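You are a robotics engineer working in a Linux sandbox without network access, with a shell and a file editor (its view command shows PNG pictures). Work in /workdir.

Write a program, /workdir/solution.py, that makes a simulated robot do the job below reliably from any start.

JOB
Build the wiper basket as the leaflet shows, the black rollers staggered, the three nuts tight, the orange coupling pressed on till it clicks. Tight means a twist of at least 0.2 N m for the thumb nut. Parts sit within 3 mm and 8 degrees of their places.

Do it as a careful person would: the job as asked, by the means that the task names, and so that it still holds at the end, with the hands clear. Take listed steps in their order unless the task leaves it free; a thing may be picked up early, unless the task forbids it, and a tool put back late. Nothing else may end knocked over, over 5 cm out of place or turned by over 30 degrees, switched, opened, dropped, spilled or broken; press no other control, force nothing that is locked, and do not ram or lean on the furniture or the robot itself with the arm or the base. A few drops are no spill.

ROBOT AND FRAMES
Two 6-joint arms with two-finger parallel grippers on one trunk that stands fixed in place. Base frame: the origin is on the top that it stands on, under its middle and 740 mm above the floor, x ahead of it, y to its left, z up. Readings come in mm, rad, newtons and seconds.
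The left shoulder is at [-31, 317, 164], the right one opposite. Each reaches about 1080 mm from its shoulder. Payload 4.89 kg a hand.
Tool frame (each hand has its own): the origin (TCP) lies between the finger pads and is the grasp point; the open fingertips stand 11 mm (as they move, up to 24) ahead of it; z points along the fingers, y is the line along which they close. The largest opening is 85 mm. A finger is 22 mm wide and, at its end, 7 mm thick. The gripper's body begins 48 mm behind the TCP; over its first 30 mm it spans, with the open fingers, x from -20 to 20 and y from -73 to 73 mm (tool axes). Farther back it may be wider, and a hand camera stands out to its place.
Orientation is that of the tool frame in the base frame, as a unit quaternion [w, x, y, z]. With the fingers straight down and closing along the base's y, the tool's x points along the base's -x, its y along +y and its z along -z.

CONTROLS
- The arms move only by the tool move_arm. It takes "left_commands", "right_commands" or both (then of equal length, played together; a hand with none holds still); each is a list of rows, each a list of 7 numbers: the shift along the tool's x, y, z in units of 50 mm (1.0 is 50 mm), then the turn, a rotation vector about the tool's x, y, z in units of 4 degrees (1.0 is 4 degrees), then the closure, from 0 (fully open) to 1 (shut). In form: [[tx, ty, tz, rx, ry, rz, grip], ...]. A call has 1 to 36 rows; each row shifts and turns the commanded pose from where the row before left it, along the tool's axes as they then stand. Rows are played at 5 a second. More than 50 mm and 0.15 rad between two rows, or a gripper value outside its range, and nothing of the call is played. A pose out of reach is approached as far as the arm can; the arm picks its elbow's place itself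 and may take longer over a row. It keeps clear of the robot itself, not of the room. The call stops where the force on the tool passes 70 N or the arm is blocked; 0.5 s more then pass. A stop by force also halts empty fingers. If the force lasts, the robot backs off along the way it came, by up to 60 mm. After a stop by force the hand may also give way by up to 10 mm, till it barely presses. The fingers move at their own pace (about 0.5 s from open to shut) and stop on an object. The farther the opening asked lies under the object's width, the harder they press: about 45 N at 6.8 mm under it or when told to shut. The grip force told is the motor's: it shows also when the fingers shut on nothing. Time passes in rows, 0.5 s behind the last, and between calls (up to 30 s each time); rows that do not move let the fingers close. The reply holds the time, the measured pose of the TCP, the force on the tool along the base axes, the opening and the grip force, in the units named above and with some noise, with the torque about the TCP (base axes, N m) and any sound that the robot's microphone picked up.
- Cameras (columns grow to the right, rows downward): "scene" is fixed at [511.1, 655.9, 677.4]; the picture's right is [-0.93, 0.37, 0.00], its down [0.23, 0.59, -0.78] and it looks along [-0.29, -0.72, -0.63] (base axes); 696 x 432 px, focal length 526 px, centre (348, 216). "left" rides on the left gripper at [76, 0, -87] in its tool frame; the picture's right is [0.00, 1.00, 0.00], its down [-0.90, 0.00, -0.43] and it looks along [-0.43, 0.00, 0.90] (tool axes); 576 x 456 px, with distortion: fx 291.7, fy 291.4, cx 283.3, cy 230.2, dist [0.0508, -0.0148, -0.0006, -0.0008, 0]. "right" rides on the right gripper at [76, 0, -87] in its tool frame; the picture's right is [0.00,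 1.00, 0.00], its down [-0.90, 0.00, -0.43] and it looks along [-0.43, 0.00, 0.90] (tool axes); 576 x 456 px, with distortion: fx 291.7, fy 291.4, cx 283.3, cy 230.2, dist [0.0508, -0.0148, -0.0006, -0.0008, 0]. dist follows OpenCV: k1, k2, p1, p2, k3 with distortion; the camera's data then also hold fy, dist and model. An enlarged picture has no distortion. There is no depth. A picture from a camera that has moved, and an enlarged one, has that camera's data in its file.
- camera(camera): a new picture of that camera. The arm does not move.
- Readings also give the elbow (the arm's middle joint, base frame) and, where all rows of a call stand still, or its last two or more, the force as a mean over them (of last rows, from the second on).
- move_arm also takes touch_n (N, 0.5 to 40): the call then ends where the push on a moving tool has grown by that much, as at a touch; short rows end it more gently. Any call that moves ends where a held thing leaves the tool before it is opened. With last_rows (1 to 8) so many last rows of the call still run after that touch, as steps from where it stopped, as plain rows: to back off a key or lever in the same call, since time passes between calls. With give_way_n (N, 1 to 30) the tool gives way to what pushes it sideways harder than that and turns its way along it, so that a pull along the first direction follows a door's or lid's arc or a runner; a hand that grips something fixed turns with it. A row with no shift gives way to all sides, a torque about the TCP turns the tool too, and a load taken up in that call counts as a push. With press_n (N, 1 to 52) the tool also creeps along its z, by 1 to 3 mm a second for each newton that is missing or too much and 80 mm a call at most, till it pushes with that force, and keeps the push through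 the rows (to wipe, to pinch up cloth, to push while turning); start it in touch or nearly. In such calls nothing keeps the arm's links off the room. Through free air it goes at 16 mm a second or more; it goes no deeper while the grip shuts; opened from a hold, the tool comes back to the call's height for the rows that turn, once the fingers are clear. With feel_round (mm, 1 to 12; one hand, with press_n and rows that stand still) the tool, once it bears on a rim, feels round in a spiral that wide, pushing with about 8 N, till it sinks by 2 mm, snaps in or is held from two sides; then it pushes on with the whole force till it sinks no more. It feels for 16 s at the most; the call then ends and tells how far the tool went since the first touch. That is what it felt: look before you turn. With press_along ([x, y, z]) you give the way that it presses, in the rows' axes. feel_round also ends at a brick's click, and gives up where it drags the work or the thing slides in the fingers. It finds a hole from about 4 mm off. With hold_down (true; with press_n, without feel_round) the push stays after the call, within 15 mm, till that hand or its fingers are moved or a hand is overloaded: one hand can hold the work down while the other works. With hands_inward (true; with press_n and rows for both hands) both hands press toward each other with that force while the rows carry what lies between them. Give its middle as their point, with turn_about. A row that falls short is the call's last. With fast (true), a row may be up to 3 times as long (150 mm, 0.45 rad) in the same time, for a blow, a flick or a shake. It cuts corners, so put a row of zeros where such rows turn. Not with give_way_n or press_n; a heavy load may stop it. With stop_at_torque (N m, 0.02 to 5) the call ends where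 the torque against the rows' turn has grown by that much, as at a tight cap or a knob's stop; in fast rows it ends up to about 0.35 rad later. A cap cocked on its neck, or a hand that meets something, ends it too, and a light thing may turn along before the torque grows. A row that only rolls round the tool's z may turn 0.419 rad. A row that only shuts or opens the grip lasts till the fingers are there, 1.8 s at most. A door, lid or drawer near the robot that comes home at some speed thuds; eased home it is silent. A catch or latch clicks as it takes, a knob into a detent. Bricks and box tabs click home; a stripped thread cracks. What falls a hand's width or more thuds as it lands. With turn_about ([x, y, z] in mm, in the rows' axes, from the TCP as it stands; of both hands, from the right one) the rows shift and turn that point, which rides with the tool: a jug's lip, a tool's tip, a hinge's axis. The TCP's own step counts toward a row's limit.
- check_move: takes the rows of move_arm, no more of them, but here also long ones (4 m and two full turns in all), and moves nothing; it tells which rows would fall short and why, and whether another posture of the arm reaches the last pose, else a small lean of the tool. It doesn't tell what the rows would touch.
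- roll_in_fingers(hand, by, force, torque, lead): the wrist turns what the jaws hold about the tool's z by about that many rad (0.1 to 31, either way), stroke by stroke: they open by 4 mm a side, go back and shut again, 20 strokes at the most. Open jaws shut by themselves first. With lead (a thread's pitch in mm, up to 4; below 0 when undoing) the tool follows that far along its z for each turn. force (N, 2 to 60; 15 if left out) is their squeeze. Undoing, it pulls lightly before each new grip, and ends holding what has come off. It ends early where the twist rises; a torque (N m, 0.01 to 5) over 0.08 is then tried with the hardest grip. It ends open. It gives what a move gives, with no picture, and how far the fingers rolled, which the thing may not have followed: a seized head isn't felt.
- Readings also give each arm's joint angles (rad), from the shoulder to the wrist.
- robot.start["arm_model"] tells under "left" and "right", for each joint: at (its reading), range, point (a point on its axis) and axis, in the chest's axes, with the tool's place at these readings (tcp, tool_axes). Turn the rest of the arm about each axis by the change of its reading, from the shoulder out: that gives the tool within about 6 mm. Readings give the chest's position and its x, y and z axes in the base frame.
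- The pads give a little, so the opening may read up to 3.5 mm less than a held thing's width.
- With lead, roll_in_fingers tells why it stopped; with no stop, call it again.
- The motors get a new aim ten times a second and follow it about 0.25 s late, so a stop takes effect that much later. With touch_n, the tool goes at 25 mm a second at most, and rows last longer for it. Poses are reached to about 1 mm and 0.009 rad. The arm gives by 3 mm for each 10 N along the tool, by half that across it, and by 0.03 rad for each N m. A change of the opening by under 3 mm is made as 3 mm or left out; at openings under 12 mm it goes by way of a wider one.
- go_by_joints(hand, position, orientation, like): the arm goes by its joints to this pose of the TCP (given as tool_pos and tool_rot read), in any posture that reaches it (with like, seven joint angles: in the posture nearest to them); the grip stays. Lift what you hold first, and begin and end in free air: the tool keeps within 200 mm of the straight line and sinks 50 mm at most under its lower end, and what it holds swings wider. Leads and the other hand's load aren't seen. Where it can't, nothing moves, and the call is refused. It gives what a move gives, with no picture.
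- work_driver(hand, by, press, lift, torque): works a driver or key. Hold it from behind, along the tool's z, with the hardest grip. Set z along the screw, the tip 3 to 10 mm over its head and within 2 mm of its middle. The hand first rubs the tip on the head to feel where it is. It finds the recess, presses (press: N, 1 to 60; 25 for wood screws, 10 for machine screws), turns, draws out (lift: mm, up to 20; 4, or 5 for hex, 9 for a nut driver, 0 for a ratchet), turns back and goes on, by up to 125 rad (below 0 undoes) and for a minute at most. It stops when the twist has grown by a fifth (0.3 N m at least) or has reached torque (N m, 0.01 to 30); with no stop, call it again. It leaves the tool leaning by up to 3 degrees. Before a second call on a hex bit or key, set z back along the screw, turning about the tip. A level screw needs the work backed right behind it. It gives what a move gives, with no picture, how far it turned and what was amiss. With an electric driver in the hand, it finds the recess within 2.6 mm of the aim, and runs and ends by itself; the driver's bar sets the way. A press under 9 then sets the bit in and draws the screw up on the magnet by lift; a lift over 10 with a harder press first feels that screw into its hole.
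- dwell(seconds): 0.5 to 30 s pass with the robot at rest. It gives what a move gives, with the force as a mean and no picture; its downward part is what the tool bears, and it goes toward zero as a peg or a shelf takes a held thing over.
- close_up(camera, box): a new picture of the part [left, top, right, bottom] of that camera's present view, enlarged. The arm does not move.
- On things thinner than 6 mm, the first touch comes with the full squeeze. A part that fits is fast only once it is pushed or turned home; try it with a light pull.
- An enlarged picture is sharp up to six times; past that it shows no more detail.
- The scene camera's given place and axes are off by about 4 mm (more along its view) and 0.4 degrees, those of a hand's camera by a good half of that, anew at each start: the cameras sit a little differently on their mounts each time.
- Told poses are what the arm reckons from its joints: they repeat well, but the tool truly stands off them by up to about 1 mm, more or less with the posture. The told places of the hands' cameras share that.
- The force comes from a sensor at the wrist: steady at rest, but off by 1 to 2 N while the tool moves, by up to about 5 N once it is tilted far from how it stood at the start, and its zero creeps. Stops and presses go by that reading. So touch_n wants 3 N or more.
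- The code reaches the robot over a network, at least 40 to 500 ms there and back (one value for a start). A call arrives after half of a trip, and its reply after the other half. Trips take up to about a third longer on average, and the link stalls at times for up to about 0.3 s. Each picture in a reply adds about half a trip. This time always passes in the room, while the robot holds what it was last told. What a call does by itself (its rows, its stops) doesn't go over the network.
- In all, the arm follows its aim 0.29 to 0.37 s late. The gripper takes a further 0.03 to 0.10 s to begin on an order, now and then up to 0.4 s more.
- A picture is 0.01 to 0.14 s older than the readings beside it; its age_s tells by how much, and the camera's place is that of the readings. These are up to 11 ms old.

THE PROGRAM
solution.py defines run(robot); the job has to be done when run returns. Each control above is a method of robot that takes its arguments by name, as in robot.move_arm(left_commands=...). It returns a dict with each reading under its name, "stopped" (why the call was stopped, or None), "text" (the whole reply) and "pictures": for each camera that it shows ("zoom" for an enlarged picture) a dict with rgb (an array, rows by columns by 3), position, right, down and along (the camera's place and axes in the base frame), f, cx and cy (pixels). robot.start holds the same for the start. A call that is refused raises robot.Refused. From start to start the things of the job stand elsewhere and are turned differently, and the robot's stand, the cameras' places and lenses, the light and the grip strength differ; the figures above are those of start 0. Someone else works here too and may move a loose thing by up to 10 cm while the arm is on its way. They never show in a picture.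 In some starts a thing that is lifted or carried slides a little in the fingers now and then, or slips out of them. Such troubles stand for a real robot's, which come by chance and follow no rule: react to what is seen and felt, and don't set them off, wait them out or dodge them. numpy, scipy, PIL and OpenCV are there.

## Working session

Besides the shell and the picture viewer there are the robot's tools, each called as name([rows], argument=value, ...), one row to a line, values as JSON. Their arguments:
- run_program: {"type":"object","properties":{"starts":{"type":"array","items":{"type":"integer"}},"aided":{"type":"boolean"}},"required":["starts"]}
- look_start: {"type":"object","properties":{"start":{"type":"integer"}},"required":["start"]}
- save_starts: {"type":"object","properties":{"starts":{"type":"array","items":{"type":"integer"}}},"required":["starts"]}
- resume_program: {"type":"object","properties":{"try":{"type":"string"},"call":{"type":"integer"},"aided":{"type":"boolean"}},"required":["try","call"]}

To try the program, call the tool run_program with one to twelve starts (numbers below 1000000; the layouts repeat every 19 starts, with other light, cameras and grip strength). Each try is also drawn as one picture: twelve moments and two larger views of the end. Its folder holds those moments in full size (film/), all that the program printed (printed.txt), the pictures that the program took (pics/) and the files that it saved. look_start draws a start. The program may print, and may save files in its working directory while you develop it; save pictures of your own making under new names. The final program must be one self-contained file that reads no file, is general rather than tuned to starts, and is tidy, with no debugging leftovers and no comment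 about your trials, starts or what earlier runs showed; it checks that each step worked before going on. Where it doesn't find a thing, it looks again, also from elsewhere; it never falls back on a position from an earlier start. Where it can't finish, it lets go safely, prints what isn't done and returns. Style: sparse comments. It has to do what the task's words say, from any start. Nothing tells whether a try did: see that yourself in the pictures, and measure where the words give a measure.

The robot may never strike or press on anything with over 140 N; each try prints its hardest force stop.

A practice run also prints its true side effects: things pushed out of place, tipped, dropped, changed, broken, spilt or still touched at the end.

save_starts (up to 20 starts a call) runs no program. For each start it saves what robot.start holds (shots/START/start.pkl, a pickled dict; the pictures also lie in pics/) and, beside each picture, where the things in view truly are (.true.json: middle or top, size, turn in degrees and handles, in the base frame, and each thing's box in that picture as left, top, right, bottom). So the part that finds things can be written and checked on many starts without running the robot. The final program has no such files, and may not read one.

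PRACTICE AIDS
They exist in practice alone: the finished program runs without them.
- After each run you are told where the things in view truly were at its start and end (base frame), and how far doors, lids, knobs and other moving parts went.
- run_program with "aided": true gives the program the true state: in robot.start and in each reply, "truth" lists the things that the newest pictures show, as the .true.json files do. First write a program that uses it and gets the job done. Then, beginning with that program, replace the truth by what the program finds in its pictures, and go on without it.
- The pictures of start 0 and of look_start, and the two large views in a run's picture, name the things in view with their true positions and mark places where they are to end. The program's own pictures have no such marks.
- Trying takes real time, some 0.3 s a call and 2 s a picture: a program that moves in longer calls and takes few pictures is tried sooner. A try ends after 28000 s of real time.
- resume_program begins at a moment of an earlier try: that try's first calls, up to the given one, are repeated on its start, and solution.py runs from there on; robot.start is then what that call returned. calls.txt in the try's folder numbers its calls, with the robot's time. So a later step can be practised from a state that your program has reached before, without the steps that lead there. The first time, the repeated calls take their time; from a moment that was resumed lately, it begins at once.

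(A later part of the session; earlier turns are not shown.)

```bash
cd /workdir; cat src/1_core.py src/2_motion.py
```

```text
"""Builds the wiper basket: nine rollers, top plate, three thumb nuts, drive coupling.

Lengths are in mm, angles in rad. A tool pose is (x, y, z, yaw, tilt): the jaws close along a level
line, the hand camera stands toward the azimuth yaw, and tilt leans the wrist toward the camera.
"""
from contextlib import contextmanager, suppress

import cv2
import numpy as np
from scipy.spatial.transform import Rotation

PI = np.pi
DEG = PI / 180
UP = np.array([0.0, 0.0, 1.0])
SIDE = {'left': 1, 'right': -1}
FULL_GAP = 85.0
CAMERA_AT = np.array([76.0, 0.0, -87.0])


class Trouble(Exception):
    """A step did not work."""


class Stuck(Trouble):
    """A part did not go home, but all is still where it was."""


# ---------------------------------------------------------------- geometry

def wrap(angle, period=2 * PI):
    return (angle + period / 2) % period - period / 2


def norm(v):
    return np.sqrt(np.sum(np.square(v), axis=-1))


def dot(a, b):
    return np.sum(a * b, axis=-1)


def unit(v):
    return v / np.maximum(norm(v), 1e-9)[..., None]


def heading(angle):
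    angle = np.asarray(angle, float)
    return np.stack([np.cos(angle), np.sin(angle), 0 * angle], -1)


def turn(rotvec):
    return Rotation.from_rotvec(rotvec).as_matrix()


def tool_axes(pose):
    """Rotation matrices (columns x, y, z) of one pose or of an array of poses."""
    pose = np.asarray(pose, float)
    out, tilt = heading(pose[..., 3]), pose[..., 4, None]
    x = out * np.cos(tilt) - UP * np.sin(tilt)
    z = -out * np.sin(tilt) - UP * np.cos(tilt)
    return np.stack([x, np.cross(z, x), z], -1)


def pose_of(position, axes):
    yaw = np.arctan2(axes[0, 1], -axes[1, 1])
    return np.r_[position, yaw, np.arctan2(-axes[2, 0], -axes[2, 2])]


def shifted(pose, shift):
    return np.asarray(pose, float) + np.r_[shift, 0, 0]


def backed_off(poses, distance):
    poses = np.array(poses, float)
    poses[..., :3] -= np.asarray(distance)[..., None] * tool_axes(poses)[..., 2]
    return poses


def tip_reach(gap):
    """How far the fingertips stand ahead of the TCP."""
    return np.sqrt(57.1 ** 2 - (gap / 2 - 5.1) ** 2) - 32.4


def chain(a, b, radius, count):
    """Spheres (x, y, z, r) along the line from a to b."""
    share = np.linspace(0, 1, count)[:, None]
    centres = np.asarray(a)[..., None, :] * (1 - share) + np.asarray(b)[..., None, :] * share
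    return np.concatenate([centres, np.full(centres.shape[:-1] + (1,), radius)], -1)


def hand_spheres(gap):
    """The gripper and its camera as spheres in the tool frame."""
    y, z = gap / 2, tip_reach(gap)
    half = [(0, y + 24, z - 46, 12), (0, y / 2 + 42, z - 66, 13), (0, 58, z - 86, 15), (0, 18, -80, 24)]
    for x in (-1, 1):
        half += [(6.5 * x, y + 4, z - 5, 5.5), (5 * x, y + 7, z - 15, 8), (5 * x, y + 7, z - 29, 8),
                 (9 * x, y + 9, z - 44, 10), (10 * x, y / 2 + 11, z / 2 - 54, 10), (9 * x, 9, -60, 12)]
    half = np.array(half, float)
    rest = [(0, 0, -112, 41), (0, 0, -150, 42), (0, 0, -195, 42), (-41, 0, -86, 20), (-41, 0, -105, 20),
            (81, 0, -98, 20), (55, 0, -112, 13)]
    return np.concatenate([half, half * [1, -1, 1, 1], rest])


class Posture:
    """Joint angles and link spheres of one arm for an array of tool poses (elbow up, wrist ahead)."""

    def __init__(self, side, poses):
        poses = np.atleast_2d(poses)
        self.tcp, self.axes = poses[:, :3], tool_axes(poses)
        x, z = self.axes[..., 0], self.axes[..., 2]
        base = np.array([60.0, 420.0 * side, 164.0])
        wrist3 = self.tcp - 242 * z
        span = norm((wrist3 - base)[:, :2])
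        swing = np.arctan2(*(wrist3 - base)[:, 1::-1].T) + side * np.arcsin(134 / np.maximum(span, 135))
        ahead = heading(swing)
        inward = side * np.cross(ahead, UP)

        def leaning(angle):
            return np.sin(angle)[:, None] * ahead + np.cos(angle)[:, None] * UP

        link = leaning(wrap(np.arctan2(dot(z, ahead), z[:, 2]) - PI) + PI / 2)
        wrist2 = wrist3 - 100 * link
        out, rise = dot(wrist2 - base, ahead), wrist2[:, 2] - base[2]
        bend = np.arccos(np.clip((out ** 2 + rise ** 2 - 425 ** 2 - 392 ** 2) / (2 * 425 * 392), -1, 1))
        lift = np.arctan2(out, rise) - np.arctan2(392 * np.sin(bend), 425 + 392 * np.cos(bend))
        self.roll = -side * np.arctan2(dot(np.cross(-link, x), z), dot(-link, x))
        self.bend = bend
        self.ok = ((span > 160) & (bend > 0.3) & (bend < 2.73) & (lift > -1.5) & (np.abs(wrap(swing)) < 2.8)
                   & (np.abs(self.roll) < 2.95) & (np.abs(dot(z, inward)) < 0.93))
        shoulder = base + 138 * inward
        elbow = shoulder + 425 * leaning(lift)
        foot = np.broadcast_to(base, shoulder.shape)
        self.trunk = np.concatenate([chain(foot - 150 * UP, foot - 110 * UP, 76, 2),
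                                     chain(foot - 70 * UP, foot + 10 * UP, 66, 3),
                                     chain(foot + 50 * inward, shoulder + 20 * inward, 63, 3),
                                     chain(shoulder, elbow, 56, 11)[:, 1:]], 1)
        self.forearm = np.concatenate([chain(elbow, elbow - 131 * inward, 64, 4),
                                       chain(elbow - 131 * inward, wrist2 - 127 * inward, 44, 11)[:, 1:]], 1)
        self.wrist = np.concatenate([chain(wrist2 - 145 * inward, wrist2, 46, 4),
                                     chain(wrist2 - 20 * link, wrist3, 46, 4),
                                     chain(wrist3 - 20 * z, wrist3, 46, 2)], 1)

    def carry(self, spheres):
        """Spheres of the tool frame, in the base frame."""
        centres = self.tcp[:, None] + np.einsum('nij,kj->nki', self.axes, spheres[:, :3])
        radii = np.broadcast_to(spheres[:, 3:], centres.shape[:-1] + (1,))
        return np.concatenate([centres, radii], -1)

    def spheres(self, gap):
        return np.concatenate([self.trunk, self.forearm, self.wrist, self.carry(hand_spheres(gap))], 1)


def gap_between(a, b):
    """Least gap between two sets of spheres, for each pose."""
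    squared = (np.sum(a[..., :3] ** 2, -1)[..., :, None] + np.sum(b[..., :3] ** 2, -1)[..., None, :]
               - 2 * a[..., :3] @ np.swapaxes(b[..., :3], -1, -2))
    return (np.sqrt(np.maximum(squared, 0)) - a[..., :, None, 3] - b[..., None, :, 3]).min((-1, -2))


def gap_to_posts(spheres, posts):
    """Least gap between spheres and upright cylinders (x, y, radius, bottom, top), for each pose."""
    if not len(posts) or not len(spheres):
        return np.full(len(spheres), np.inf)
    s, p = spheres[..., None, :], np.asarray(posts, float)
    across = np.hypot(s[..., 0] - p[:, 0], s[..., 1] - p[:, 1]) - p[:, 2]
    along = np.maximum(s[..., 2] - p[:, 4], p[:, 3] - s[..., 2])
    gap = np.hypot(np.maximum(across, 0), np.maximum(along, 0)) + np.minimum(np.maximum(across, along), 0)
    return (gap - s[..., 3]).min((-1, -2))


MAST_POSTS = [(0, 0, 51, 0, 50), (0, 0, 44, 50, 90), (-80, 0, 37, 86, 122), (-35, 0, 30, 86, 106),
              (10, 0, 30, 86, 106), (40, 0, 30, 86, 106), (62, 12, 17, 86, 106), (62, -12, 17, 86, 106)]
MAST_POLE = chain([0, 0, 105.0], [-155, 0, 810.0], 22, 30)
MAST_SPHERES = np.concatenate([MAST_POLE] + [
    chain([x, y, low + 0.5 * min(r, (high - low) / 2)], [x, y, high - 0.8 * min(r, (high - low) / 2)], r, 2)
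    for x, y, r, low, high in MAST_POSTS])


# ---------------------------------------------------------------- motion

SPARE = 10
SHORT = 'it fell short'


class Room:
    """What the arms have to keep clear of."""

    def __init__(self):
        self.hands = []
        self.things = []
        self.basket = None
        self.leaflet = None

    def other(self, hand):
        return next(other for other in self.hands if other is not hand)

    def blockers(self):
        """Spheres round what hides the bench from a camera."""
        loads = [hand.carried().spheres() for hand in self.hands if hand.held]
        basket = [self.basket.spheres()] if self.basket else []
        return np.concatenate([hand.spheres(hand.pose) for hand in self.hands] + loads + basket + [MAST_SPHERES])

    def fixed_gap(self, s):
        x, y, z, r = np.moveaxis(s, -1, 0)
        gap = np.maximum(620 - np.abs(y), z - 280)
        if self.leaflet is None:
            return (np.minimum.reduce([gap, 620 - x, x + 280]) - r).min(-1)
        foot, back = self.leaflet[:2], heading(self.leaflet[2])[:2]
        deep, aside = (s[..., :2] - foot) @ back, (s[..., :2] - foot) @ [-back[1], back[0]]
        face, edge = np.maximum.reduce([0.45 * z - 0.89 * deep, -deep, z - 266, deep - 200]), np.abs(aside) - 210
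        board = np.hypot(np.maximum(face, 0), np.maximum(edge, 0))
        wall = (self.leaflet[3] - x) * np.sign(back[0])
        return (np.minimum.reduce([gap, board, wall]) - r).min(-1)

    def slack(self, hand, poses, gap=None, load=None, skip=None, beside=None):
        """For each pose, the room that is left beyond the safety margins; below zero it is not safe.

        beside holds the poses of the other hand, which otherwise counts as parked.
        """
        shape, poses = np.shape(poses)[:-1], np.reshape(poses, (-1, 5))
        arm = Posture(hand.side, poses)
        tool = arm.carry(hand_spheres(hand.gap if gap is None else gap))
        floor = (tool[..., 2] - tool[..., 3]).min(-1) - (270 if self.leaflet is None else 0)
        own = [gap_between(tool, arm.trunk[:, :2]) - 10, gap_between(tool, arm.trunk[:, 2:]) - 21,
               gap_between(arm.wrist, arm.trunk) - 28, gap_between(tool, arm.forearm) - 20]
        if load is not None:
            tool = np.concatenate([tool, arm.carry(load)], 1)
            own.append(gap_between(arm.carry(load), arm.trunk) - 4)
        whole = np.concatenate([arm.trunk[:, 5:], arm.forearm, arm.wrist, tool], 1)
        loose = [post for thing in self.things if thing is not skip for post in thing.posts()]
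        gaps = own + [3 * floor, gap_to_posts(tool, MAST_POSTS) - 6, gap_between(whole, MAST_POLE) - 12,
                      5 * self.fixed_gap(whole[:, :5]), self.fixed_gap(whole[:, 5:]) - 10, gap_to_posts(tool, loose) - 4]
        if self.basket is not None and skip is not self.basket:
            gaps.append(gap_to_posts(tool, self.basket.posts()) - 2)
        self.why = gaps  #dev
        slack, other = np.where(arm.ok, np.min(gaps, 0), -99.0), self.other(hand)
        for pose in [other.parking] if beside is None else beside:
            fair = slack > -20
            slack[fair] = np.minimum(slack[fair], gap_between(whole[fair], other.spheres(pose)) - 10)
        return slack.reshape(shape)


def stride(a, b):
    """The length of a step between two poses, with turns counted at the camera's radius."""
    return max(norm(b[:3] - a[:3]), 150 * np.hypot(b[3] - a[3], 1.5 * (b[4] - a[4])))


def line(a, b, spacing=10.0):
    return np.linspace(a, b, int(stride(a, b) / spacing) + 2)


class Hand:
    def __init__(self, robot, name, room):
        self.robot, self.name, self.room, self.side = robot, name, room, SIDE[name]
        self.asked_gap = FULL_GAP
        self.parking = np.array([300, 440 * self.side, 330, PI, 0])
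        self.held = None
        self.mount = np.zeros(6)
        self.note(robot.start)
        self.aim = (self.position, self.axes)
        self.lens = robot.start['pictures'][name]
        self.eye_axes = self.axes.T @ View(self.lens).axes
        room.hands.append(self)

    def note(self, reply):
        self.reply = reply
        w, x, y, z = reply[self.name + '_tool_rot']
        self.position = np.array(reply[self.name + '_tool_pos'], float)
        self.axes = Rotation.from_quat([x, y, z, w]).as_matrix()
        self.pose = pose_of(self.position, self.axes)
        self.gap = float(np.clip(reply[self.name + '_finger_gap'], 0, FULL_GAP))
        self.force = np.array(reply.get(self.name + '_mean force', reply[self.name + '_contact_force']), float)
        self.torque = np.array(reply[self.name + '_wrist_torque'], float)

    def call(self, control, **arguments):
        """Runs a control that leaves the tool where it likes."""
        self.note(getattr(self.robot, control)(**arguments))
        self.rebase()
        return self.reply

    def rebase(self):
        """Takes the readings for the commanded pose, but keeps a commanded lean that they bear out."""
        axes = tool_axes(np.r_[self.pose[:4], pose_of(*self.aim)[4]])
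        self.aim = (self.position, axes if norm(axes - self.axes).max() < 0.012 else self.axes)

    def spheres(self, pose):
        return Posture(self.side, pose).spheres(self.gap)[0]

    def load(self):
        return None if self.held is None else self.held.spheres()

    def carried(self):
        return self.held and self.held.moved(self.position, self.axes)

    def row(self, shift=(0, 0, 0), spin=(0, 0, 0), gap=None):
        closure = 1 - (self.asked_gap if gap is None else gap) / FULL_GAP
        return [float(value) for value in np.r_[np.divide(shift, 50), np.divide(spin, 4 * DEG), closure]]

    def rows(self, poses):
        rows, (position, axes) = [], self.aim
        for pose in poses:
            ahead = tool_axes(pose)
            spin = Rotation.from_matrix(axes.T @ ahead).as_rotvec()
            rows.append(self.row(axes.T @ (pose[:3] - position), spin))
            position, axes = pose[:3], ahead
        return rows

    def play(self, poses, **options):
        """Plays one row for each pose; tells why the call stopped, if it did."""
        self.note(self.robot.move_arm(**{self.name + '_commands': self.rows(poses)}, **options))
        self.aim = (poses[-1][:3].copy(), tool_axes(poses[-1]))
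        off = norm(self.aim[0] - self.position) + 100 * norm(self.aim[1] - self.axes).max()
        if self.reply['stopped'] or 'press_n' in options or off > 3:
            self.rebase()
        if self.held and self.reply['stopped']:
            self.set_gap(0)
        if self.held and self.gap < 16:
            kind, self.held = self.held.kind, None
            raise Trouble(f'the {kind} has slipped out of the fingers')
        return self.reply['stopped']

    def aimed(self):
        pose = pose_of(*self.aim)
        pose[3] = self.pose[3] + wrap(pose[3] - self.pose[3])
        return pose

    def follow(self, waypoints, pace=None, **options):
        """Goes straight from one waypoint to the next, easing in and out."""
        pace = pace or (36.0 if self.held is None else 26.0)
        calls, last = [[]], self.aimed()
        for goal in waypoints:
            need = max(norm(goal[:3] - last[:3]) / pace, np.hypot(*(goal - last)[3:]) / 0.135)
            pieces = int(need / 30) + 1
            for start, end in zip(*(lambda p: (p[:-1], p[1:]))(np.linspace(last, goal, pieces + 1))):
                count = int(np.ceil(need / pieces)) + (2 if need > 0.3 else 1)
                ramp = np.minimum(np.minimum(np.arange(1, count + 1), np.arange(count, 0, -1)), 3)
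                if ramp.max() * need / pieces > ramp.sum():
                    ramp = np.r_[ramp[:count // 2], ramp.max(), ramp[count // 2:]]
                if len(calls[-1]) + len(ramp) > 35:
                    calls.append([])
                calls[-1] += list(start + np.outer(np.cumsum(ramp) / ramp.sum(), end - start))
            last = goal
        for poses in calls:
            stopped = self.play(poses + poses[-1:], **options)
            if stopped:
                return stopped
            if norm(poses[-1][:3] - self.position) > 6 or abs(wrap(poses[-1][3] - self.pose[3])) > 0.06:
                return SHORT
        return None

    def near(self, pose):
        """The pose with its yaw unwound toward the present one."""
        pose = np.array(pose, float)
        pose[3] = self.pose[3] + wrap(pose[3] - self.pose[3])
        return pose

    def straight(self, pose, **options):
        return self.follow([self.near(pose)], **options)

    def line_up(self, pose):
        """Goes straight to a pose in free air and takes out the offset that the readings still show."""
        self.go([self.near(pose)])
        for _ in range(4):
            error = self.position - pose[:3]
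            error[np.abs(error) < [0.6, 0.6, 0.9]] = 0
            if not error.any():
                break
            self.aim = (self.aim[0] + error, self.aim[1])
            self.play([pose] * 2)

    def approach(self, pose):
        """Goes slowly to a pose near things, none of which it should touch."""
        if self.follow([self.near(pose)], pace=6, touch_n=7):
            raise Trouble(f'the {self.name} hand met something')

    def hold_down(self, force):
        """Lowers the fingertips onto what is just below them and keeps pushing."""
        zero, start = self.force[2], self.aimed()
        self.follow([shifted(start, -18 * UP)], pace=1.5, touch_n=4)
        note(' pin touch', self.position - start[:3], self.force)
        self.play([self.aimed()] * 6, press_n=force, press_along=[float(c) for c in -UP @ self.axes], hold_down=True)
        note(' pinned', self.position - start[:3], self.force)
        if self.force[2] - zero < force / 2:
            raise Trouble(f'the {self.name} hand found nothing to hold down')

    def set_gap(self, gap):
        self.asked_gap = float(np.clip(gap, 0, FULL_GAP))
        self.note(self.robot.move_arm(**{self.name + '_commands': [self.row()] * 2}))

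    def grip(self, width):
        self.set_gap(0)
        note(' gap', self.gap, self.force)
        if abs(self.gap - width) > 4:
            raise Trouble(f'the {self.name} hand did not find its grip')

    def shape(self, gap):
        """Sets the opening for a way ahead, at a place that has room for it."""
        if abs(gap - self.asked_gap) > 1:
            if self.room.slack(self, self.pose, gap) < 0:
                self.park()
            self.set_gap(gap)

    @contextmanager
    def dip(self, way_back, opening):
        """However the work within ends, the hand opens, unless it carries a part, and comes back."""
        try:
            yield
        finally:
            if self.held is None and opening != self.asked_gap:
                self.set_gap(opening)
            self.go([self.near(pose) for pose in way_back])

    def twist(self, turns, **options):
        """Rolls the upright tool on the spot; each turn is (yaw to reach, angle per row, gap)."""
        rows, yaw = [], self.aimed()[3]
        for goal, step, gap in turns:
            angle, yaw, self.asked_gap = wrap(yaw - goal), goal, gap
            count = max(int(np.ceil(abs(angle) / step)), 1)
            rows += [self.row(spin=[0, 0, angle / count * (abs(angle) > 1e-6)])] * count
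        place = self.aim[0]
        self.call('move_arm', **{self.name + '_commands': rows}, **options)
        if 'press_n' not in options and norm(place - self.position) < 3:
            self.aim = (place, self.aim[1])
        return self.reply['stopped']

    def slack(self, poses):
        return self.room.slack(self, poses, load=self.load(), beside=[self.room.other(self).pose])

    def passable(self, waypoints):
        """Whether the way has room to spare; near its ends it may be as narrow as they are."""
        poses = np.concatenate([line(a, b) for a, b in zip(waypoints, waypoints[1:])])
        arm = Posture(self.side, poses)
        if np.abs(np.diff(arm.roll)).max() > 1:
            return False
        slack = self.slack(poses)
        way = np.r_[0, np.cumsum([stride(a, b) for a, b in zip(poses, poses[1:])])]
        ends = np.minimum(slack[0] - 1.5 + 0.15 * np.maximum(way - 60, 0),
                          max(slack[-1], 0) - 1.5 + 0.15 * np.maximum(way[-1] - way - 60, 0))
        return bool(np.all(slack >= np.minimum(SPARE, ends)))

    def route(self, goal):
        """Waypoints of a clear way to the goal, or None."""
        start, goal = self.aimed(), self.near(goal)
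        other = goal - [0, 0, 0, np.copysign(2 * PI, goal[3] - start[3]), 0]
        rolls = Posture(self.side, line(start, goal, 30)).roll
        ends = [goal, other] if np.abs(np.diff(rolls)).max() < 1 else [other, goal]
        low = max(start[2], goal[2])
        for end in ends:
            for z in [low] + [z for z in (110, 160, 215, 270, 330) if z > low + 15]:
                way = [start] + [shifted(pose, (z - pose[2]) * UP) for pose in (start, end)] + [end]
                if self.passable(way):
                    return self.shortened(way)
        return self.detour(start, ends)

    def shortened(self, way):
        """The waypoints after the first that cannot be skipped."""
        if len(way) == 1:
            return []
        i = next((i for i in range(len(way) - 1, 1, -1) if self.passable([way[0], way[i]])), 1)
        return [way[i]] + self.shortened(way[i:])

    def detour(self, start, ends):
        """Grows trees of clear ways from the start and from the ends until they meet."""
        chance = np.random.default_rng(0)
        trees = [[[start]], [[end] for end in ends]]
        lower = np.minimum(np.min([start] + ends, 0), [150, 0, 0, 99, 0]) - [60, 60, 0, 0.5, 0.2]
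        upper = np.maximum(np.max([start] + ends, 0), [300, 0, 340, -99, 0]) + [60, 60, 0, 0.5, 0.2]
        lower[2] = 110
        for i in range(500):
            target = chance.uniform(lower, upper)
            way = min(trees[i % 2], key=lambda way: stride(way[-1], target))
            step = way[-1] + (target - way[-1]) * min(1, chance.uniform(40, 160) / stride(way[-1], target))
            if i < 12:
                step = backed_off(way[-1], chance.uniform(30, 100))
            if self.slack(step) > SPARE and self.passable([way[-1], step][::1 - 2 * (i % 2)]):
                trees[i % 2].append(way + [step])
                rest = min(trees[1 - i % 2], key=lambda way: stride(way[-1], step))
                way = (way + [step] + rest[::-1])[::1 - 2 * (i % 2)]
                if self.passable(way):
                    return self.shortened(way)
        return None

    def travel(self, goal):
        way = self.route(goal)
        if way is None:
            raise Trouble(f'the {self.name} hand has no clear way')
        self.go(way)

    def travel_to_best(self, poses, slack, cost=0):
        """Goes to the cheapest of the safe poses that can be got to; gives its index."""
        cost = self.effort(poses, slack) + cost
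        for i in [i for i in np.argsort(cost) if slack[i] > 0][:30]:
            way = self.route(poses[i])
            if way is not None:
                self.go(way)
                return i
        raise Trouble(f'the {self.name} hand has no clear way')

    def effort(self, poses, slack):
        return (2.5 * np.maximum(14 - slack, 0) + 4 * np.abs(wrap(poses[:, 3] - self.pose[3]))
                + 30 * np.maximum(np.abs(Posture(self.side, poses).roll) - 2.5, 0))

    def park(self):
        if stride(self.pose, self.near(self.parking)) > 5:
            self.travel(self.parking)

    def rise(self):
        above = shifted(self.aimed(), (270 - self.pose[2]) * UP)
        if self.pose[2] < 260 and self.slack(above) > 0 and self.passable([self.aimed(), above]):
            self.go([above])

    def go(self, way):
        stopped = self.follow(way)
        if stopped == SHORT and norm(way[-1][:3] - self.position) < 20:
            # A push that was let off leaves the commanded pose behind the readings.
            stopped = self.follow(way[-1:])
        if stopped:
            raise Trouble(f'the {self.name} hand was stopped: {stopped}')

    def sight(self, position, axes):
        """The view, without a picture, that the camera would have from this place of the tool."""
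        ways = dict(zip(('right', 'down', 'along'), (axes @ self.eye_axes).T))
        return View({**self.lens, **ways, 'position': position + axes @ CAMERA_AT})

    def look(self, points=None):
        """A new picture from the hand's camera, enlarged to the points if there are any."""
        if points is None:
            picture = self.robot.camera(camera=self.name)['pictures'][self.name]
        else:
            size = np.array(self.lens['rgb'].shape[1::-1])
            pixels = np.clip(self.sight(self.position, self.axes).project(points), 0, size)
            half = size / 2 * np.clip(((np.ptp(pixels, axis=0) + 16) / size).max(), 1 / 5, 1)
            middle = np.clip((pixels.min(0) + pixels.max(0)) / 2, half, size - half)
            box = [int(edge) for edge in np.round(np.r_[middle - half, middle + half])]
            picture = self.robot.close_up(camera=self.name, box=box)['pictures']['zoom']
        view = View(picture, self.mount, self.room.blockers())
        view.fingers = (self.position, self.axes, self.gap)
        view.load = self.carried()
        return view
```

```bash
cd /workdir; sed -n 1,360p src/6_job.py
```

```text
# ---------------------------------------------------------------- the job

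# How a standing part is taken: its width there, the height of the grip's middle, how far the fingertips
# reach past that, and the height that they have to stay above.
GRIP = {'long roller': (26, 35, 10, 0), 'short roller': (26, 16, 9, 0), 'nut': (26.5, 10.5, 6, 0),
        'coupling': (25, 14, 8, 0), 'plate': (22, 19, 9, PLATE_TOP)}
YAWS = np.arange(-180, 180, 10) * DEG
TILTS = np.array([0, -12, 12, -22, 22, -30, 30, -38, 38]) * DEG
TURNING_TILTS = np.arange(-44, 69, 8) * DEG
CLEAR = 16
SWING = 42 * DEG
NUT_OPEN = 34
NUT_START = STUD_TOP - 3.5
NUT_SEAT = SHOULDER + PLATE_TOP
NUT_GRIP = tip_reach(26) + 5
TIGHT = 0.31
HUB_TOP = SHOULDER + 28
STUB_TOP = SHOULDER + 40
COUPLING_REST = HUB_TOP + 7
TRIES = 8


def rod_place(rod, height):
    return ROD_CIRCLE * heading(TRIAD[rod]) + height * UP


def poses_at(place, yaws):
    return np.array([[*place, yaw, 0] for yaw in yaws])


def grasp_poses(thing, yaws, tilts):
    width, height, bite, floor = GRIP[thing.kind]
    poses = np.c_[np.zeros((len(yaws), 3)), yaws, tilts]
    x, _, z = np.moveaxis(tool_axes(poses), -1, 0)

    def least_height(up):
        return 2.5 + bite * np.maximum(-z @ up, 0) + 11 * np.abs(x @ up)

    middles = thing.at(np.maximum(height, floor + least_height(thing.axes[:, 2]))[:, None])
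    middles[:, 2] = np.maximum(middles[:, 2], least_height(UP))
    poses[:, :3] = middles - (tip_reach(width) - bite) * z
    return poses


def carrying(held, place, yaws, lean=0.0):
    """Tool poses that hold the part upright, or at this lean, with its underside's middle at the place."""
    yaws = np.asarray(yaws, float)
    poses = np.zeros(yaws.shape + (5,))
    poses[..., 3], poses[..., 4] = yaws, wrap(np.arctan2(-held.axes[0, 2], -held.axes[2, 2]) + lean)
    poses[..., :3] = place - tool_axes(poses) @ held.origin
    return poses


def least_lean(held):
    """The lean nearest to upright, in quarter turns, at which the hand can put the part on the bench."""
    return next(lean for lean in (0, PI / 2, -PI / 2, PI) if -48 * DEG < carrying(held, UP, 0, lean)[4] < 72 * DEG)


def rights_to(lean):
    """A test for grips that let the hand bring a part to this lean or nearer to upright."""
    return lambda hand, held: abs(least_lean(held)) <= lean + 0.1


class Job:
    def __init__(self, robot):
        self.robot = robot
        self.room = Room()
        self.hands = [Hand(robot, name, self.room) for name in SIDE]
        self.basket = None
        self.underway = None
        self.missed = []
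        self.lost = True
        self.tries = self.jams = 0
        self.todo = []
        for layer in range(3):
            for rod in range(3):
                kind = 'short roller' if rod == layer else 'long roller'
                self.todo.append((f'{kind} on rod {rod + 1} in layer {layer + 1}', Job.fit_roller, kind, rod))
        self.todo.append(('top plate on the rods', Job.fit_plate))
        for rod in range(3):
            self.todo += [(f'nut on rod {rod + 1}', Job.fit_nut, rod),
                          (f'nut on rod {rod + 1} tight', Job.screw_down, rod)]
        self.todo += [('coupling on the hub', Job.fit_coupling), ('coupling pressed home', Job.press_coupling)]

    def work(self):
        """Takes the steps in their order; after trouble it looks for all things anew and takes the step again."""
        while self.todo and self.tries < TRIES:
            name, step, *arguments = self.todo[0]
            checkpoint(self)  #dev
            try:
                if self.lost:
                    self.locate()
                else:
                    step(self, *arguments)
            except (Trouble, self.robot.Refused) as trouble:
                print(f'Trouble with "{name}": {trouble}.')
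                note('TROUBLE', name, trouble)
                self.tries += 1
                self.jams += isinstance(trouble, Stuck)
                self.lost = not isinstance(trouble, Stuck)

    def step_done(self):
        del self.todo[0]
        self.underway = None
        self.tries = self.jams = 0

    def finish(self):
        """Puts down what is still held and takes the hands away."""
        for hand in self.hands:
            with suppress(Trouble, self.robot.Refused):
                if hand.held:
                    self.set_aside(hand, rights_to(PI))
        for hand in self.hands:
            with suppress(Trouble, self.robot.Refused):
                hand.rise()
                hand.park()

    def holder(self):
        return next((hand for hand in self.hands if hand.held), None)

    # ------------------------------------------------------------ looking

    def locate(self):
        room = self.room
        for hand in self.hands:
            hand.rise()
        if self.basket is None:
            self.prepare()
        else:
            self.seek_basket()
            used = ['frame'] + [kind for kind, _ in self.basket.fitted] + [h.held.kind for h in self.hands if h.held]
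            wanted = {kind: count - used.count(kind) for kind, count in KIT.items()}
            room.things = find_things(self.survey(), wanted, [self.basket], fallen=True) if any(wanted.values()) else []
        note('things', *[f'{t.kind[:4]} {t.middle()[0]:.0f},{t.middle()[1]:.0f}{"" if t.upright() else " LYING"} {t.score:.2f};' for t in room.things])
        self.lost = False

    def survey(self):
        """Views of the whole bench, from other places at each try."""
        for hand in sorted(self.hands, key=lambda hand: -abs(hand.pose[1])):
            hand.park()
        views = [View(self.robot.camera(camera='scene')['pictures']['scene'], blockers=self.room.blockers())]
        ahead, swerve = [(0, 0), (0, 0), (60, 0.4), (25, -0.4)][self.tries % 4]
        for hand in self.hands:
            s = hand.side
            hand.shape(0 if hand.held else FULL_GAP)
            for pose in ([175 + ahead, 110 * s, 340, (swerve - PI / 2) * s, 5 * DEG],
                         [150 + ahead, -20 * s, 340, (swerve + PI / 2) * s, -25 * DEG]):
                way = hand.route(pose)
                if way:
                    hand.go(way)
                    views.append(hand.look())
            hand.park()
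        return views

    def prepare(self):
        room = self.room
        room.basket = None
        views = self.survey()
        room.leaflet = find_leaflet(views)
        things = find_things(views, KIT, [])
        frames = [thing for thing in things if thing.kind == 'frame']
        if room.leaflet is None or not frames:
            raise Trouble('the leaflet or the frame is not to be seen')
        room.things = [thing for thing in things if thing.kind != 'frame']
        room.basket = basket = Basket(frames[0].origin)
        for hand in sorted(self.hands, key=lambda hand: -hand.side * self.side_of('nut')):
            self.calibrate(hand, basket)
        front = room.leaflet[2] + PI
        basket.axes = turn((front + wrap(basket.spin() - front, 2 * PI / 3)) * UP)
        self.basket = basket
        self.tries = 0

    def side_of(self, kind):
        return np.sign(sum(thing.origin[1] for thing in self.room.things if thing.kind == kind))

    def viewpoints(self, hand, height):
        """Safe poses from which the hand looks down on the frame, in the order of the wrist's roll."""
        for shift in (0, 30, 60, 100):
            place = self.room.basket.origin * [1, 1, 0] + shift * np.array([0.8, 0.6 * hand.side, 0.5]) + height * UP
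            poses = poses_at(place, YAWS)
            poses = poses[self.room.slack(hand, poses, load=hand.load()) > SPARE]
            if len(poses) >= 18:
                break
        if not len(poses):
            raise Trouble(f'the {hand.name} hand cannot look at the frame')
        return poses[np.argsort(Posture(hand.side, poses).roll)]

    def calibrate(self, hand, basket):
        """Finds how the camera truly sits on the hand, from views of the frame at several turns of the wrist."""
        self.room.other(hand).park()
        poses, sightings = self.viewpoints(hand, 185), []
        for pose in poses[np.round(np.linspace(0.08, 0.92, 4) * (len(poses) - 1)).astype(int)]:
            hand.travel(pose)
            view = hand.look(basket.bounds(6))
            basket.level()
            measure(basket, view, spin=not sightings)
            refine(basket, view, ALL_WAYS, reach=2.0)
            fit = refine(basket, view, ALL_WAYS)
            note('cal', fit, pic=(view, basket))
            if fit > 0.6:
                sightings.append((view, basket.pairs))
        if len(sightings) < 3:
            raise Trouble('the frame is not where it was seen')
        basket.level()

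        def misfits(x):
            for view, _ in sightings:
                view.remount(x[:6])
            origin, axes = nudged(basket, np.r_[x[6:8], 0, 0, 0, x[8]])
            return 0.2 * np.concatenate([misfit(origin, axes, view, *pairs) for view, pairs in sightings])

        x = least_squares(misfits, [3, 3, 3, 0.004, 0.004, 0.004, 5, 5, 0.05], 3)
        note('mount', hand.name, len(sightings), x[:3], np.std(misfits(x)))
        if np.std(misfits(x)) > 0.6:
            raise Trouble('the views of the frame do not agree')
        hand.mount = x[:6]
        basket.origin, basket.axes = nudged(basket, np.r_[x[6:8], 0, 0, 0, x[8]])

    def find_basket(self, hand):
        if not measure_basket(self.basket, hand.look(self.basket.bounds(5)), 12):
            raise Trouble('the frame is not where it was')

    def has_arrived(self, view, reach=12):
        """Whether the view shows the part that is underway in its place; if so, the step is done."""
        basket, trial = self.basket, self.basket.plus(self.underway)
        found = measure_basket(trial, view, reach)
        note(' shown', found and share_shown(trial, view, *self.underway))
        if not found or share_shown(trial, view, *self.underway) < 0.62:
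            return False
        basket.origin, basket.axes, basket.fitted = trial.origin, trial.axes, trial.fitted
        self.step_done()
        return True

    def confirm(self, hand):
        if not self.has_arrived(hand.look(self.basket.bounds(5))):
            raise Trouble('the part is not to be seen in its place')

    def confirm_seat(self, hand, place):
        """Sees that the last part has come down to this place."""
        seated = self.basket.plus()
        seated.fitted[-1] = seated.fitted[-1][0], place
        view = hand.look(seated.bounds(5))
        found = measure_basket(seated, view, 12)
        note(' seated', share_shown(seated, view, *seated.fitted[-1]))
        if not found or share_shown(seated, view, *seated.fitted[-1]) < 0.6:
            raise Trouble('the part is not to be seen down on its seat')
        self.basket.fitted = seated.fitted
        self.step_done()

    def seek_basket(self):
        """Finds the basket anew from above, and whether a part that has left the hand came to its place."""
        basket = self.basket
        hand = min(self.hands, key=lambda hand: (hand.held is not None, norm(hand.position - basket.origin)))
        self.room.other(hand).park()
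        hand.shape(FULL_GAP)
        found = False
        for height, reach, share in ((270, 115, 0.5), (230, 12, 0.25), (230, 12, 0.75)):
            poses = self.viewpoints(hand, height)
            hand.travel(poses[int((share + 0.13 * self.tries) % 1 * len(poses))])
            view = hand.look(basket.bounds(reach))
            doubt = self.underway and not self.holder()
            if doubt and self.has_arrived(view, reach):
                return
            found |= measure_basket(basket, view, reach)
            if found and not doubt:
                return
        if not found:
            raise Trouble('the frame is not to be found')
        self.underway = None

    def find_held(self, hand):
        """Measures how the part sits between the fingers."""
        x, y, z = hand.axes.T
        ways = [np.r_[3 * x, 0, 0, 0], np.r_[3 * z, 0, 0, 0], np.r_[y, 0, 0, 0], np.r_[0, 0, 0, 0.05 * y]]
        if hand.held.kind == 'plate':
            axis = hand.carried().axes[:, 2]
            ways += [np.r_[0, 0, 0, 0.05 * axis], np.r_[0, 0, 0, 0.01 * np.cross(y, axis)]]
        view = hand.look(hand.carried().bounds(8))
        view.load = None
        tried = []
        for reach, lean in ((0, 0), (10, 0), (10, 0.15), (10, -0.15), (10, 0.3), (10, -0.3)):
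            held = hand.carried()
            held.origin, held.axes = nudged(held, np.r_[0, 0, 0, lean * y])
            search(held, view, grid(-reach, reach + 0.1, -reach, reach + 0.1, 1.0).reshape(-1, 3) @ [x, z, y])
            tried.append((refine(held, view, np.array(ways), reach=1.5), held))
            if tried[-1][0] > 0.7:
                break
        fit, held = max(tried, key=lambda entry: entry[0])
        note(' held', fit, len(tried), (held.middle() - hand.carried().middle()) @ hand.axes, (held.axes[:, 2] - hand.carried().axes[:, 2]) @ hand.axes / DEG, pic=(view, held))
        if fit > 0.45:
            hand.held = held.within(hand.position, hand.axes)
        return fit > 0.45

    # ------------------------------------------------------------ picking

    def grips(self, hand, thing, yaws, tilts):
        """For each way of taking the thing: the grasp, the pose that points the fingers at it, and the slack."""
        grasps = grasp_poses(thing, yaws, tilts)
        hovers = backed_off(grasps, np.maximum((64 - grasps[:, 2]) / np.cos(tilts) + 24, 45))
        slack = self.room.slack(hand, np.linspace(grasps, hovers, 3), GRIP[thing.kind][0] + CLEAR, skip=thing)
        return grasps, hovers, slack.min(0)

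    def best_grips(self, hand, thing, suits):
        """The best few safe ways of taking the thing that suit what follows, as (yaw, tilt)."""
        ways = np.meshgrid(YAWS if thing.plumb() else thing.azimuth() + np.array([0, PI]),
                           TILTS if thing.upright() else TURNING_TILTS)
        grasps, hovers, slack = self.grips(hand, thing, *(way.ravel() for way in ways))
        sight = chain(thing.middle(), hovers[:, :3] + tool_axes(hovers) @ CAMERA_AT, 10, 12)[:, 1:]
        hidden = gap_to_posts(sight, MAST_POSTS + self.basket.posts()) < 0
        cost = hand.effort(hovers, slack) + 50 * np.abs(grasps[:, 4]) + 25 * hidden
        verdicts, chosen = {}, []
        for grasp in grasps[[i for i in np.argsort(cost) if slack[i] > 1]]:
            key = tuple(grasp[4 if thing.plumb() and thing.kind != 'plate' else 3:])
            if key not in verdicts:
                verdicts[key] = suits(hand, thing.within(grasp[:3], tool_axes(grasp)))
            if verdicts[key]:
                chosen.append(grasp[3:])
            if len(chosen) == 12 or chosen and len(verdicts) > 5:
                break
        return np.array(chosen)

    def choose(self, kind, suits):
        """A part of this kind, a hand and ways of taking it; places where a pick has failed come last."""
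        def cost(thing):
            misses = sum(norm(thing.middle() - place) < 15 for place in self.missed)
            return norm(thing.origin - self.basket.origin) + 500 * misses

        things = sorted((thing for thing in self.room.things if thing.kind == kind), key=cost)
        for test in (suits, rights_to(0), rights_to(PI / 2), rights_to(PI)):
            for thing in things:
                hands = sorted(self.hands, key=lambda hand: -hand.side * (thing.origin[1] + 70 * self.side_of(kind)))
                for hand in hands[::-1] if self.tries in (3, 5) else hands:
                    for either_end in [True, True] if 'roller' in kind and not thing.plumb() else [False]:
                        if either_end:
                            thing.flip()
                        ways = self.best_grips(hand, thing, test)
                        if len(ways):
                            return hand, thing, ways
        raise Trouble(f'no {kind} is in reach' if things else f'no {kind} is to be seen')

    def pick(self, hand, thing, ways):
        """Takes the thing, unless a close look shows that it rests otherwise than was thought."""
        kind, width = thing.kind, GRIP[thing.kind][0]
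        self.missed.append(thing.middle())
        self.room.other(hand).park()
        hand.shape(width + CLEAR)
        _, hovers, slack = self.grips(hand, thing, *ways.T)
        i = hand.travel_to_best(hovers, slack, 100 * np.roll(np.arange(len(ways)), 4 * max(self.tries - 1, 0)))
        note('hover', hand.name, kind, thing.origin[:2], ways[i] / DEG, slack[i])
        view = hand.look(thing.bounds(14))
        seen = Thing(kind, thing.origin, thing.axes)
        fit = measure(seen, view, spin=kind == 'plate')
        if fit < 0.72:
            fit, seen = max((fit + 0.02, seen), likeliest_rest(thing, view), key=lambda entry: entry[0])
        note(' seen', fit, seen.middle() - thing.middle(), seen.axes[:, 2], pic=(view, seen))
        if fit < 0.5:
            raise Trouble(f'the {kind} is not where it was')
        as_thought = seen.plumb() == thing.plumb() and seen.axes[:, 2] @ thing.axes[:, 2] > 0.97
```

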